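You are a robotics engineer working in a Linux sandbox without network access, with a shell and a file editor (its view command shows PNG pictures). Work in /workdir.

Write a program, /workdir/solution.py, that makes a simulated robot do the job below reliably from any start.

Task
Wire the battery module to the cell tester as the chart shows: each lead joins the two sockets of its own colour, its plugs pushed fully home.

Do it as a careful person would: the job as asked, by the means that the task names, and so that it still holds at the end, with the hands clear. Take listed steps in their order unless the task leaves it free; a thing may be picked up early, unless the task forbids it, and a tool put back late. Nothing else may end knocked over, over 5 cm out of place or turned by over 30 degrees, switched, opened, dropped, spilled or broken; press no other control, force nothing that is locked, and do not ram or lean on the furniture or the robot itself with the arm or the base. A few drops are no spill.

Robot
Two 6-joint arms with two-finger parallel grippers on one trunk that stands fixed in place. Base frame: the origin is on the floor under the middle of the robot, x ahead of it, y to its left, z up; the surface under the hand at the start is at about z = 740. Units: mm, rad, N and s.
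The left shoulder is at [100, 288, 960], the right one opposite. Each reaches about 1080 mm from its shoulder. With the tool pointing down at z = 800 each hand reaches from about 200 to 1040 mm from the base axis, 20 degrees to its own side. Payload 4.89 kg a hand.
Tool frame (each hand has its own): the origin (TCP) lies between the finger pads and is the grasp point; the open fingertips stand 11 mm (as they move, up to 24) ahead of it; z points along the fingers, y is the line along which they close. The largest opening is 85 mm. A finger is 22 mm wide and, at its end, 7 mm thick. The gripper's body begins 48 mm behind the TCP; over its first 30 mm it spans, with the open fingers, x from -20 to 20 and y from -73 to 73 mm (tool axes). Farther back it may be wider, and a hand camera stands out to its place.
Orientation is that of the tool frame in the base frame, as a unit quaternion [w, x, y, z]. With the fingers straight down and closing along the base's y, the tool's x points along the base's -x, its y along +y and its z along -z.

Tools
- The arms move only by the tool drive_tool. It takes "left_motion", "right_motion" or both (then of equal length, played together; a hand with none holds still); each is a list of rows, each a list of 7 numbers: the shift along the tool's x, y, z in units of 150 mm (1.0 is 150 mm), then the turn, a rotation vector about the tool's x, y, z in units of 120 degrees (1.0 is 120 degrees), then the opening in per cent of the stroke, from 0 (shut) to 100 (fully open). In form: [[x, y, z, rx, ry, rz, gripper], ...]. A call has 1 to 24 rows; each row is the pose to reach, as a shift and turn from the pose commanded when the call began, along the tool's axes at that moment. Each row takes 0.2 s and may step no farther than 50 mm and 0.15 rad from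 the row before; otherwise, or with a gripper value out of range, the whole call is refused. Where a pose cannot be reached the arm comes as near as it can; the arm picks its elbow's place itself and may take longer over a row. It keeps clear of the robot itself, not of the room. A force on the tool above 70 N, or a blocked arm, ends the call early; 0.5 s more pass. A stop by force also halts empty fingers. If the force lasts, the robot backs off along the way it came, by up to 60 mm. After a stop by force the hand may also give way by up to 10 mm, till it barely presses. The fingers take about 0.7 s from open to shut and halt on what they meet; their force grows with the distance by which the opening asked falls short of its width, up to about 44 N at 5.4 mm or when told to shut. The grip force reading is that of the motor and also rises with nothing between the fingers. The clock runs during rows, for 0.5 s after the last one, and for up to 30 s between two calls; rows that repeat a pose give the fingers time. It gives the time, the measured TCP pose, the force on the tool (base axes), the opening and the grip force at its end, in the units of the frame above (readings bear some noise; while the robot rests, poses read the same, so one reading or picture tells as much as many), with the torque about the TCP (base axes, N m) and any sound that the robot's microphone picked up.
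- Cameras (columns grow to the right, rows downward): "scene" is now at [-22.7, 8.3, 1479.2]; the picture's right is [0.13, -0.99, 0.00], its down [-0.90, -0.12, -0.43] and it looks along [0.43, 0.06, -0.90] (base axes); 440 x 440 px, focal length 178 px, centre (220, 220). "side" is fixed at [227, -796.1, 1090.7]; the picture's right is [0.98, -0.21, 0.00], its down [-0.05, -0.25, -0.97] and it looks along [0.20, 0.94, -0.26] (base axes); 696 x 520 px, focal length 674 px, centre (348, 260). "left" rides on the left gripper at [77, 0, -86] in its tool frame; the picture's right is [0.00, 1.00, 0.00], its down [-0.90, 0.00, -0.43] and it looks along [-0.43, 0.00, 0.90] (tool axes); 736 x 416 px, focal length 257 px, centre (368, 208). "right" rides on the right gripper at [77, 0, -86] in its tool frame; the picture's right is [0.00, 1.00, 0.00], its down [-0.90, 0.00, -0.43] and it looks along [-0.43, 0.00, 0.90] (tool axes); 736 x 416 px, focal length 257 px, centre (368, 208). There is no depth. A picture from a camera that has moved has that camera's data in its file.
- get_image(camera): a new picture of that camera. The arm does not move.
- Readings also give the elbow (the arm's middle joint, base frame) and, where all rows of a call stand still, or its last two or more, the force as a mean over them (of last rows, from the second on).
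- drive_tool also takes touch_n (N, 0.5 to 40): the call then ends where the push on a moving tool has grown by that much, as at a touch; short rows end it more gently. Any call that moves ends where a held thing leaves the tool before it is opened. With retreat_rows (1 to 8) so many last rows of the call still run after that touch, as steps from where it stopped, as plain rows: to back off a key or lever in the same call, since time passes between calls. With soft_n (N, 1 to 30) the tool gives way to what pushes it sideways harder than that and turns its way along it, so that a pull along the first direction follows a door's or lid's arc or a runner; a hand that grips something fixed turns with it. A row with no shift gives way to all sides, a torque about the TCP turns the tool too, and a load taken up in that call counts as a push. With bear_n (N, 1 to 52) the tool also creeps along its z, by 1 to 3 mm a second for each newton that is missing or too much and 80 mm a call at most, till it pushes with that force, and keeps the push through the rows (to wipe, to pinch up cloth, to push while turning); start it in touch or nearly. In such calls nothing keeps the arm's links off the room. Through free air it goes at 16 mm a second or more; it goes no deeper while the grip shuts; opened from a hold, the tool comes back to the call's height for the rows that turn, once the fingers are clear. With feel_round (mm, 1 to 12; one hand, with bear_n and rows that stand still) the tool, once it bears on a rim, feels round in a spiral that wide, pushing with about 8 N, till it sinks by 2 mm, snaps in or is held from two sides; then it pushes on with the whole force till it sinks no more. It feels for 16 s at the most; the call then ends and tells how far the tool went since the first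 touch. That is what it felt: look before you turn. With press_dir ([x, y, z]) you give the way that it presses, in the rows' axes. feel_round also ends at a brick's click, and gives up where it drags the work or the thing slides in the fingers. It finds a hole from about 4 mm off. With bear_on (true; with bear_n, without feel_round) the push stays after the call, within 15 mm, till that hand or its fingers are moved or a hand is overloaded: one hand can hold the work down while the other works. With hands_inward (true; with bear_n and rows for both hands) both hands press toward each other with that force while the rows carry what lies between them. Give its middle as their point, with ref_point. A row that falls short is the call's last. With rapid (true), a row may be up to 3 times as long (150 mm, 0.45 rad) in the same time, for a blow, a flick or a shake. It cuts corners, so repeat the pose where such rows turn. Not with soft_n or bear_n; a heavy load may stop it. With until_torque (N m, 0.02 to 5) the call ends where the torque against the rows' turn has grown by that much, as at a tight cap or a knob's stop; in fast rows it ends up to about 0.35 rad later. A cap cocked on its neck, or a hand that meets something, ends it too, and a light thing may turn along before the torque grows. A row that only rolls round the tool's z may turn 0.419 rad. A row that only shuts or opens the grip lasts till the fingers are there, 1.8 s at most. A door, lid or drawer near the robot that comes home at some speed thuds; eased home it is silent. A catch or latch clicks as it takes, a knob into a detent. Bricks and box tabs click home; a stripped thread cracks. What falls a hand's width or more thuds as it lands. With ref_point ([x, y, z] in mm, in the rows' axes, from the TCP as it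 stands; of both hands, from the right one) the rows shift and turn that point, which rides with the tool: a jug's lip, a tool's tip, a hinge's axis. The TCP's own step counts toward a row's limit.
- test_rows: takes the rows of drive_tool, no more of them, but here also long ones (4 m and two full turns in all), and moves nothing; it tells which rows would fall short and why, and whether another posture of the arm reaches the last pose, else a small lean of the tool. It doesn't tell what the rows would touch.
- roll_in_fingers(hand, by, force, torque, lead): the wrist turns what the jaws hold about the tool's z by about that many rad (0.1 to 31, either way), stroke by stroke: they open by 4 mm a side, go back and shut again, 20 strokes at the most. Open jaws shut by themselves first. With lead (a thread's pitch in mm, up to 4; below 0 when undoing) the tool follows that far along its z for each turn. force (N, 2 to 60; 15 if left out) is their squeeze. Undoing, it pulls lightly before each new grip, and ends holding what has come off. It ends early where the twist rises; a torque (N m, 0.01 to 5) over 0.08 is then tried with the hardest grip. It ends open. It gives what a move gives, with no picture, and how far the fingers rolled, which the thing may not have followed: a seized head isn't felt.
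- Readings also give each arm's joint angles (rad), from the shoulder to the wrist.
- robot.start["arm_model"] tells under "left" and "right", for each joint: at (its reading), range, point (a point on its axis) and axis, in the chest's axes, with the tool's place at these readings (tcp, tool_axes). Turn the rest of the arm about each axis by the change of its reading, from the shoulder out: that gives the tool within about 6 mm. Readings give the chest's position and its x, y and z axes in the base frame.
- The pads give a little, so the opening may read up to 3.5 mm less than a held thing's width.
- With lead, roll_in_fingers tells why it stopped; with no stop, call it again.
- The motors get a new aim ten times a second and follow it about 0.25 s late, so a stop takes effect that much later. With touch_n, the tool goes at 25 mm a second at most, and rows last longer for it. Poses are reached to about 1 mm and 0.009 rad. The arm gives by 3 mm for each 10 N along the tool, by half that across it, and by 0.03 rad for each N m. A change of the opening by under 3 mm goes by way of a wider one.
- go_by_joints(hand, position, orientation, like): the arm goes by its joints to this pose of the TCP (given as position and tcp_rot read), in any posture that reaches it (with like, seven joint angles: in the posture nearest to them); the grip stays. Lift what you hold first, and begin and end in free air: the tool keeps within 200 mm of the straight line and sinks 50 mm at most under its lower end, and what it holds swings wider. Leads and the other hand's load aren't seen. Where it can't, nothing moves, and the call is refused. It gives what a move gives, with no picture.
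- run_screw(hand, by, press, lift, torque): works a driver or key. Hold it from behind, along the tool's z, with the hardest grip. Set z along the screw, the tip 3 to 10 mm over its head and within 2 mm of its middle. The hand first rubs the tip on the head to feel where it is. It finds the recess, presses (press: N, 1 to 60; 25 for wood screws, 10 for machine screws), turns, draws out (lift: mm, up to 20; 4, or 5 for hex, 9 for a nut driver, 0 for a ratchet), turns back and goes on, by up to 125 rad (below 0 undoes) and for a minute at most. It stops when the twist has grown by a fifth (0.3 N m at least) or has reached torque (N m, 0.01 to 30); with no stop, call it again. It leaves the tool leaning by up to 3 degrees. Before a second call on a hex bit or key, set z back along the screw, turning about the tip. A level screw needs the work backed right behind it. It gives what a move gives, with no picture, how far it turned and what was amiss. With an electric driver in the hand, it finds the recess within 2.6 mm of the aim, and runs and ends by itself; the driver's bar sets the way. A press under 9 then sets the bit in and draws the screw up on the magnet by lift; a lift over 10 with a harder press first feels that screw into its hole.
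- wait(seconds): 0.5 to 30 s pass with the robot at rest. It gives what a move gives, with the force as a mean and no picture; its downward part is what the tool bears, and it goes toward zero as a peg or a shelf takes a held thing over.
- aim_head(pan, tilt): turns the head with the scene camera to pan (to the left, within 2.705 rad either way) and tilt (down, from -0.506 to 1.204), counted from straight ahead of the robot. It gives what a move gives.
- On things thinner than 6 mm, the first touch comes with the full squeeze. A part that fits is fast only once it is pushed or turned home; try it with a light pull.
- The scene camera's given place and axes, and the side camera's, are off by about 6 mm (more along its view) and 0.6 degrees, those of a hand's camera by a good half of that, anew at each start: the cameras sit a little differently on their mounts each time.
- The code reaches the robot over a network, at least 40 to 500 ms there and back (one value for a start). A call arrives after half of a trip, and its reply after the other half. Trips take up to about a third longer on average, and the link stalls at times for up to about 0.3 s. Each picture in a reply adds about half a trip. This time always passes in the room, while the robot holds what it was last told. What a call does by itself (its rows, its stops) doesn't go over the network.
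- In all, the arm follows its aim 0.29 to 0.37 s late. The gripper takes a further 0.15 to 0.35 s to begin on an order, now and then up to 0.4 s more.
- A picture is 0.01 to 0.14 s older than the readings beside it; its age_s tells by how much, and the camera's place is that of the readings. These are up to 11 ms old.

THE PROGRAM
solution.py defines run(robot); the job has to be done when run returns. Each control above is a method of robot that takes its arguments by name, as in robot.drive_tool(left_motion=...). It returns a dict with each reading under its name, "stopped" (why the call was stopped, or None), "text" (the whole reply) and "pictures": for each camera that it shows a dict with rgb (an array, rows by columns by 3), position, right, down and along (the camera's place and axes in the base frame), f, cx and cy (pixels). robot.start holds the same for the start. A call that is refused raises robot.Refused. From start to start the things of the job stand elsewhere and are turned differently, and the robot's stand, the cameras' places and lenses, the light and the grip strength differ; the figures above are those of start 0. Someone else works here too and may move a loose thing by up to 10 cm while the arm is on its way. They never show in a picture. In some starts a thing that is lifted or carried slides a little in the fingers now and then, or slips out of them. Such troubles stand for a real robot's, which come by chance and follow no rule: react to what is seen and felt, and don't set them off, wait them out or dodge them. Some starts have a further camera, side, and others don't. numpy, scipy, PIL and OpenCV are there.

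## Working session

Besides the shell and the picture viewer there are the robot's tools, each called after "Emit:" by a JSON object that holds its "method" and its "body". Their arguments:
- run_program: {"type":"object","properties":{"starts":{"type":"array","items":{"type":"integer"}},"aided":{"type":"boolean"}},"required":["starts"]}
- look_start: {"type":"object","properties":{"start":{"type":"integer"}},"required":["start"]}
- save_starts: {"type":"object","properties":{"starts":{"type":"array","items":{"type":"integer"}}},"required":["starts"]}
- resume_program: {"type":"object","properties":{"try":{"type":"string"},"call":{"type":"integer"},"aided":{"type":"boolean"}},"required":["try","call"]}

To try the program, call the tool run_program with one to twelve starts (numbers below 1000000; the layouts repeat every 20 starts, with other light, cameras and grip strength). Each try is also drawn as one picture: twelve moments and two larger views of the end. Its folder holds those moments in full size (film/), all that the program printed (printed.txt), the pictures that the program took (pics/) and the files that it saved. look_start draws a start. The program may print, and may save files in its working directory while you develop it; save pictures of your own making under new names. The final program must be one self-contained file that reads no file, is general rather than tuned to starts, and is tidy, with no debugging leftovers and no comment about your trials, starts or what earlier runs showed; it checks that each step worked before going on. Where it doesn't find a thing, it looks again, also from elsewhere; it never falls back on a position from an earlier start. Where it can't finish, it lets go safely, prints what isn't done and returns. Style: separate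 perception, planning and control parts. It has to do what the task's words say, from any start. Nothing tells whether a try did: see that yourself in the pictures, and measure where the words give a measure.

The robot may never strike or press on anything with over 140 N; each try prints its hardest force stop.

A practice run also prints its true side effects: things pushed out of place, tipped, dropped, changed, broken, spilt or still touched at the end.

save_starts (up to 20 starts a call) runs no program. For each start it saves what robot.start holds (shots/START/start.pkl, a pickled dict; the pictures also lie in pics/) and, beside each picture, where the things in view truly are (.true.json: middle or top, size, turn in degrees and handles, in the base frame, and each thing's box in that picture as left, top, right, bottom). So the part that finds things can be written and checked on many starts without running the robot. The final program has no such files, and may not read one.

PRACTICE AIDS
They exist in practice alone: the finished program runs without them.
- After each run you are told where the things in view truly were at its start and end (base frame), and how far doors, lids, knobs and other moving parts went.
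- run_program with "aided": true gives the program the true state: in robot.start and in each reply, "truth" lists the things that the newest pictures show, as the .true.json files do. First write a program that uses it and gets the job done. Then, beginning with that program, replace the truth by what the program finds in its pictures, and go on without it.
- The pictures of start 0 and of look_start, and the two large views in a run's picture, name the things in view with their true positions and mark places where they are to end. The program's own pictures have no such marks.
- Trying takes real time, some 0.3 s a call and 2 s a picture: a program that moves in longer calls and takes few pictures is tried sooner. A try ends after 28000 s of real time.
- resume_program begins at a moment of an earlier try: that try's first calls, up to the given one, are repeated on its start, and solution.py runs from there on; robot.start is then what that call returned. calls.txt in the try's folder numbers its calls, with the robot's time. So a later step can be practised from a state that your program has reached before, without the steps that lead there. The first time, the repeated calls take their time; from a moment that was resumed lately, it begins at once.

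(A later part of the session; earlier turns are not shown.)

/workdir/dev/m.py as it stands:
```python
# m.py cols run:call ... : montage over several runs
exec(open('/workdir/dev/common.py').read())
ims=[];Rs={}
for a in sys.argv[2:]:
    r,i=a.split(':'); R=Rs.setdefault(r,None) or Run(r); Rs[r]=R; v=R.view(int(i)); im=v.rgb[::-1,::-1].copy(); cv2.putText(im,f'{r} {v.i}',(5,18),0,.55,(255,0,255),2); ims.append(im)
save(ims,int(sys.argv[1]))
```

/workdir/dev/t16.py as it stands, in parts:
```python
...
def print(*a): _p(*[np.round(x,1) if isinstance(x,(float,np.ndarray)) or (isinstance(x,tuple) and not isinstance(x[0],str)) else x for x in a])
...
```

```bash
cd /workdir && cp solution.py dev/final_v1.py && grep -v clutter runs/014_start2007/out.txt | grep "ends\|guess\|wrong\|(black\|(blue\|(green\|(yellow\|cross" | cut -c1-130 | head -32; python3 dev/m.py 2 014_start2007:270 014_start2007:311 014_start2007:323 014_start2007:368
```

```text
[70]   cross red green .10 86 -2.7
[70]   cross red blue .45 72 1.5
[70]   cross green red .10 74 2.7
[70]   cross blue red .45 57 -1.5
[70] (green yellow black red blue) (black blue green yellow red)
[81] ends green (432 -39.2 745 -.03 .01 .03) (427 -151 746 -.04 .02 .04)
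[114] ends green (424 -147 746 -.79 .01 .04)
[150] ends yellow (513 -314 745 -.08 .02 .04) (522 -202 745 -.09 .05 .04)
[173] ends yellow (477 -203 745 -.07 .02 .04) (513 -314 746 -.08 .03 .05)
[200] A step went wrong: the pose is out of reach
[209] ends yellow (505 -270 745 -1.2 -.02 .05)
[244] ends black (500 312 745 -.16 -.01 .03) (482 202 745 -.17 .01 .04)
[278] ends black (495 238 744 1.3 -.00 .04)
[311] ends red (562 36.6 745 .54 .03 .13)
[311]   guess (583 -54.5 753 1.7)
[320] ends red (564 37.0 743 .56 .09 .05) (596 -72.0 746 1.4 -.02 .08)
[323] A step went wrong: there is no free place to grip the lead
[332] ends red (561 36.4 746 .53 .01 .13)
[332]   guess (585 -56.5 751 1.6)
[341] ends red (561 36.4 745 .53 .05 .05)
[341]   guess (595 -43.8 751 1.1)
[368] ends red (589 -62.2 746 .75 .03 .05) (465 146 746 .63 .05 .05)
[381] A step went wrong: stopped in row 12 (right hand): the force on the tool changed by as much as was asked; the commanded pose
[393] ends red (468 -121 749 .26 .03 .03) (447 -4.6 748 1.2 -.10 .05)
[416] ends red (407 -183 745 .09 -.02 .03) (447 -4.5 747 1.1 -.11 .04)
[438] ends red (406 -182 745 .09 -.03 .03) (416 -94.9 744 .80 -.02 .04)
[471] ends red (414 -173 745 -1.0 -.01 .04)
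[504] ends blue (536 89.1 746 -.00 .03 .03) (530 -22.1 745 -.04 -.05 .03)
[530] ends blue (418 139 744 -.26 -.04 .02) (494 -3.9 743 -.33 -.17 .21)
[554] ends blue (397 88.8 744 -.41 -.01 .02) (418 140 744 -.59 -.01 .02)
[591] ends blue (428 122 744 1.3 -.03 .02)
```

View /workdir/dev/a.png

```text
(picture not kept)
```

```bash
cd /workdir && cmp solution.py dev/final_v1.py && cat src/p1.py src/p2.py src/p3.py src/p4.py | grep -v '# dev$' | cmp - solution.py && echo "solution.py = tested final build"; ls runs/019_start4019; ls runs/019_start4019/pics | head -4; ls runs/019_start4019/pics | wc -l; ls runs/019_start4019/film; for d in runs/018_* runs/019_*; do echo "$d $(grep -c 'went wrong' $d/printed.txt) $(tail -1 $d/printed.txt)"; done; head -3 runs/019_start4019/calls.txt; grep -v "drive_tool$\|wait$\|get_image$" runs/019_start4019/calls.txt | head
```

```text
solution.py = tested final build
calls.txt
film
film.png
pics
printed.txt
solution.py
000_left.json
000_left.png
000_right.json
000_right.png
246
00_0s.png
01_35s.png
02_60s.png
03_104s.png
04_160s.png
05_224s.png
06_281s.png
07_385s.png
08_535s.png
09_703s.png
10_781s.png
11_903s.png
runs/018_start4000 0 All five leads are wired.
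runs/018_start4001 0 All five leads are wired.
runs/018_start4002 0 All five leads are wired.
runs/018_start4003 0 All five leads are wired.
runs/018_start4004 0 All five leads are wired.
runs/018_start4005 0 All five leads are wired.
runs/018_start4006 0 All five leads are wired.
runs/018_start4007 5 All five leads are wired.
runs/018_start4008 0 All five leads are wired.
runs/018_start4009 0 All five leads are wired.
runs/018_start4010 0 All five leads are wired.
runs/018_start4011 0 All five leads are wired.
runs/019_start4012 0 All five leads are wired.
runs/019_start4013 0 All five leads are wired.
runs/019_start4014 0 All five leads are wired.
runs/019_start4015 0 All five leads are wired.
runs/019_start4016 0 All five leads are wired.
runs/019_start4017 0 All five leads are wired.
runs/019_start4018 0 All five leads are wired.
runs/019_start4019 1 All five leads are wired.
1 2.8 s drive_tool
2 5.2 s drive_tool
3 8.0 s drive_tool
```

View /workdir/runs/019_start4019/film.png

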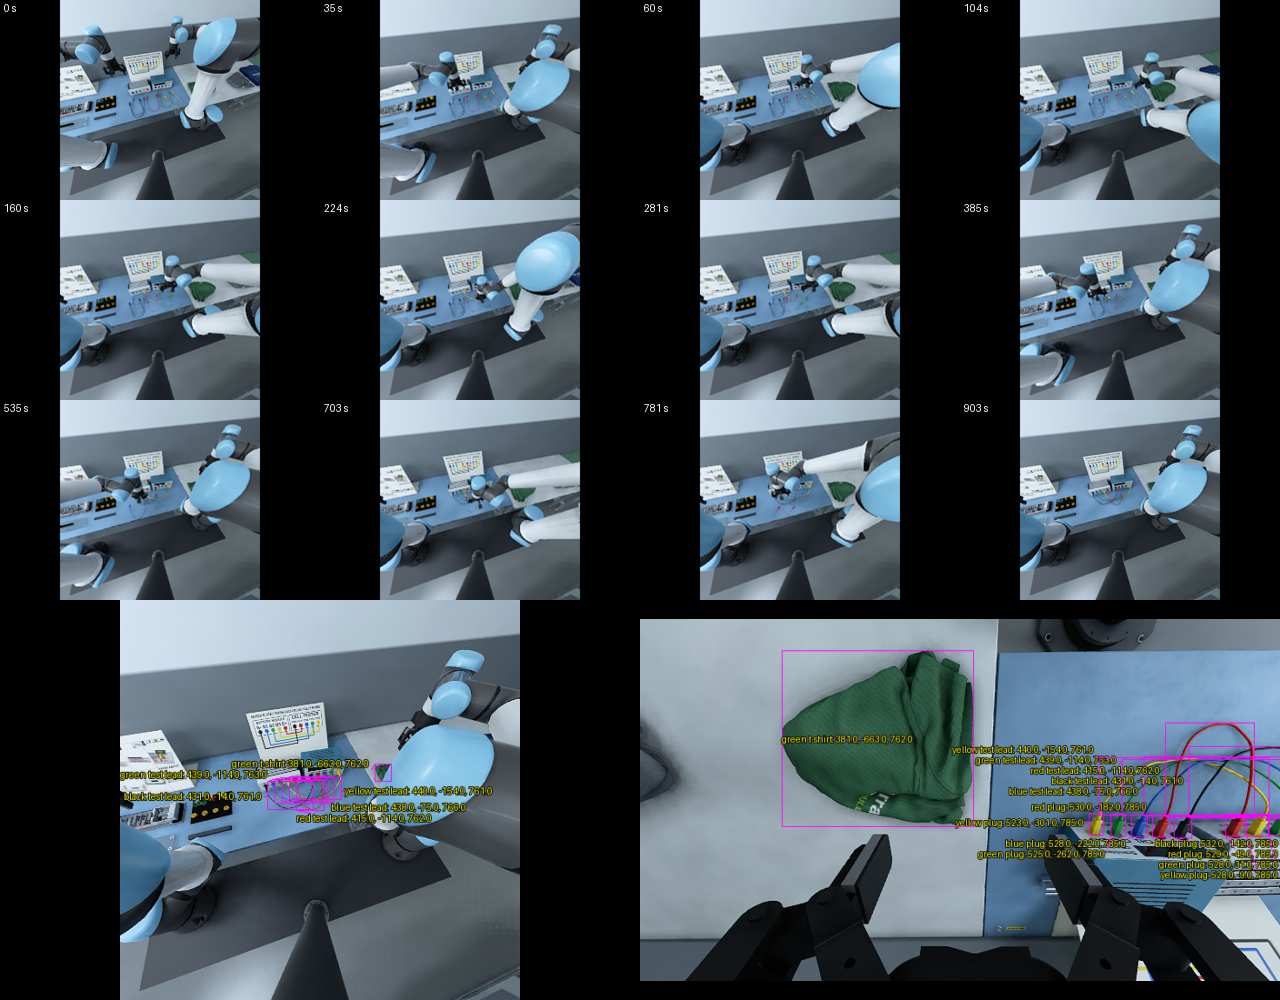

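```bash
cd /workdir && python3 - <<'EOF'
import numpy as np, cv2, glob
# true end positions, colours in the order black, blue, red, green, yellow; (module x,y, tester x,y)
T={4010:[(547,212,546,-41),(547,172,545,-121),(547,52,545,-81),(547,132,544,-161),(547,92,543,-201)],
4011:[(637,109,647,-138),(637,69,647,-218),(636,-51,647,-178),(636,29,647,-258),(636,-11,646,-298)],
4012:[(597,162,597,-88),(597,122,597,-168),(597,2,597,-128),(597,82,597,-208),(597,42,597,-248)],
4013:[(644,267,647,12),(645,227,647,-68),(647,108,647,-29),(646,188,647,-108),(646,148,647,-148)],
4014:[(515,205,547,-38),(520,165,547,-118),(538,46,547,-78),(526,125,547,-158),(532,86,547,-198)],
4015:[(513,212,534,-42),(514,172,529,-122),(516,52,532,-82),(515,132,527,-162),(515,92,524,-202)],
4016:[(642,209,625,-42),(643,169,627,-122),(645,50,626,-82),(644,129,629,-162),(645,89,630,-202)],
4017:[(526,267,547,12),(531,228,547,-68),(543,108,547,-28),(535,188,547,-108),(539,148,547,-148)],
4018:[(522,261,547,12),(526,221,547,-68),(536,102,547,-28),(529,181,546,-108),(533,141,546,-148)],
4019:[(526,111,532,-142),(527,71,528,-222),(529,-49,530,-182),(528,31,525,-262),(528,-9,523,-301)]}
C=np.array(['black','blue','red','green','yellow'])
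for s,v in T.items():
    v=np.array(v,float); out=[]
    for P,want in ((v[:,:2],'black blue green yellow red'),(v[:,2:],'black red blue green yellow')):
        r=P[:,0]-np.polyval(np.polyfit(P[:,1],P[:,0],1),P[:,1])
        out.append((round(float(abs(r).max()),2),' '.join(C[np.argsort(-P[:,1])])==want))
    print(s,out)
ims=[]
for s in (4010,4014,4019):
    f=sorted(glob.glob(f'runs/01[89]_start{s}/pics/*.png'))
    for k in (-4,-2):
        im=cv2.imread(f[k])[::-1,::-1].copy(); cv2.putText(im,str(s),(5,18),0,.6,(255,0,255),2); ims.append(im)
cv2.imwrite('dev/a.png',np.vstack([np.hstack(ims[i:i+2]) for i in (0,2,4)]))
EOF
```

```text
4010 [(0.0, True), (0.4, True)]
4011 [(0.4, True), (0.4, True)]
4012 [(0.0, True), (0.0, True)]
4013 [(0.41, True), (0.0, True)]
4014 [(0.43, True), (0.0, True)]
4015 [(0.4, True), (0.3, True)]
4016 [(0.39, True), (0.4, True)]
4017 [(0.44, True), (0.0, True)]
4018 [(0.3, True), (0.4, True)]
4019 [(0.4, True), (0.41, True)]
```

View /workdir/dev/a.png

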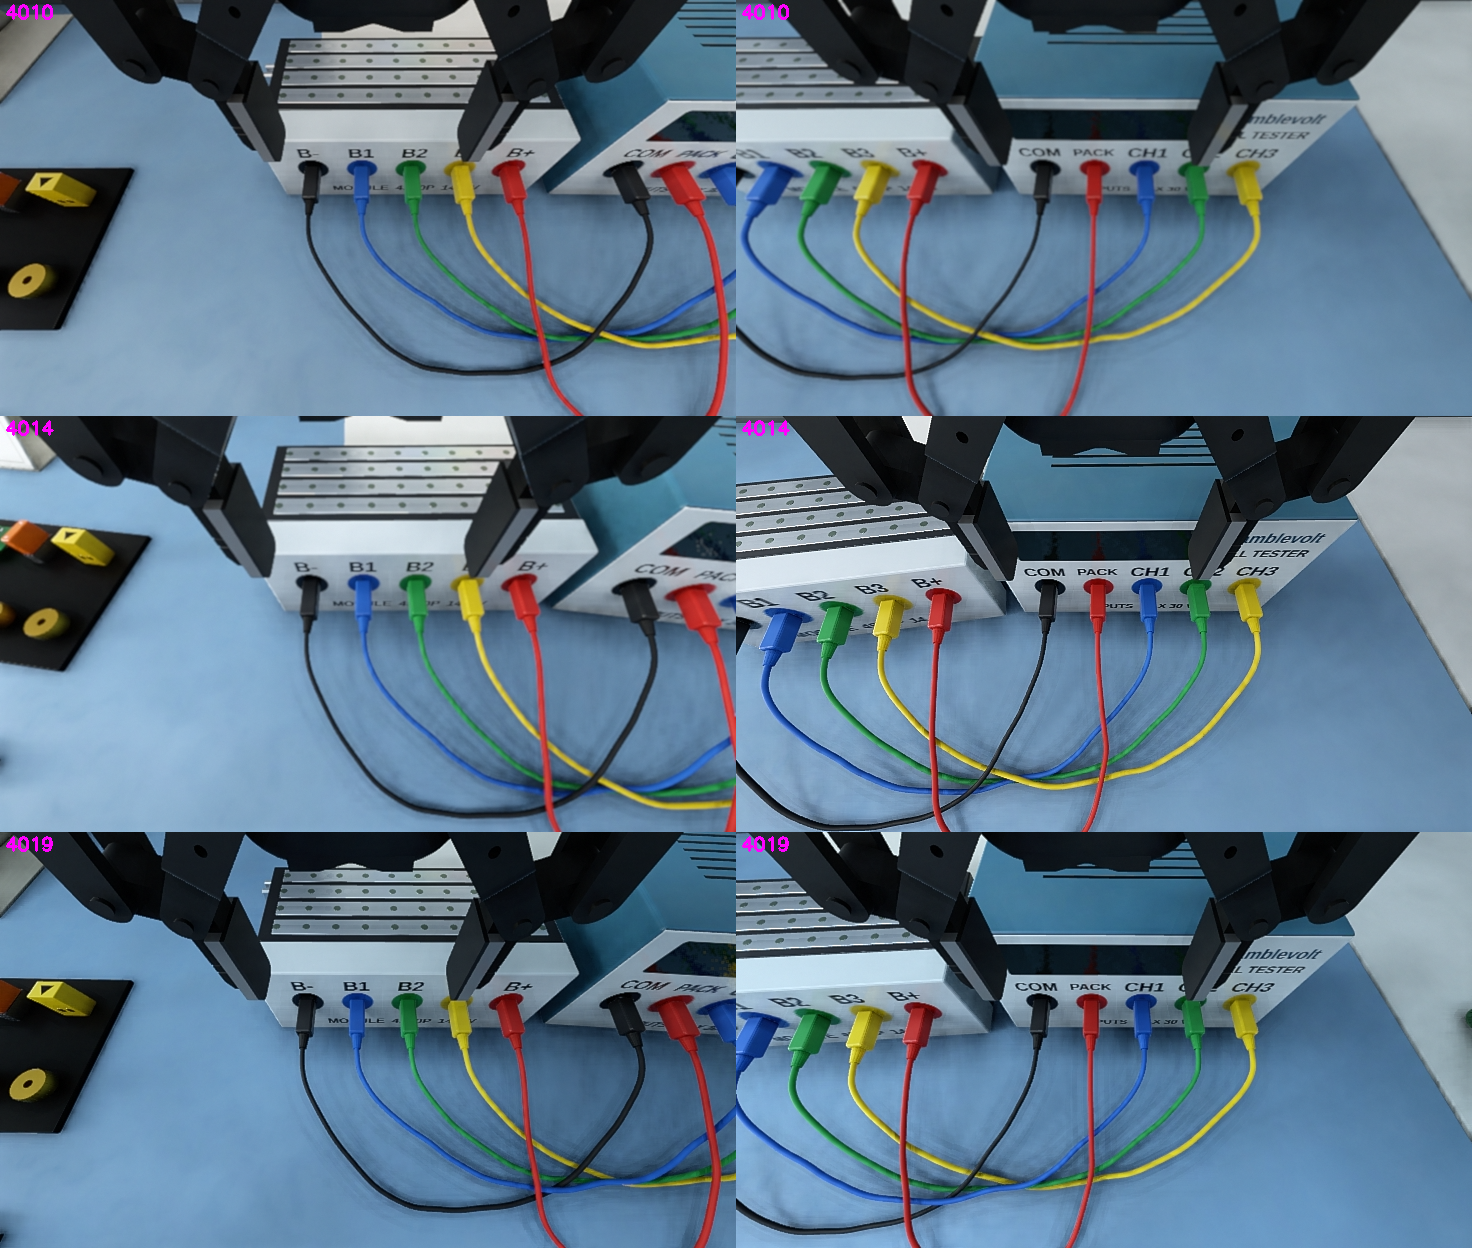

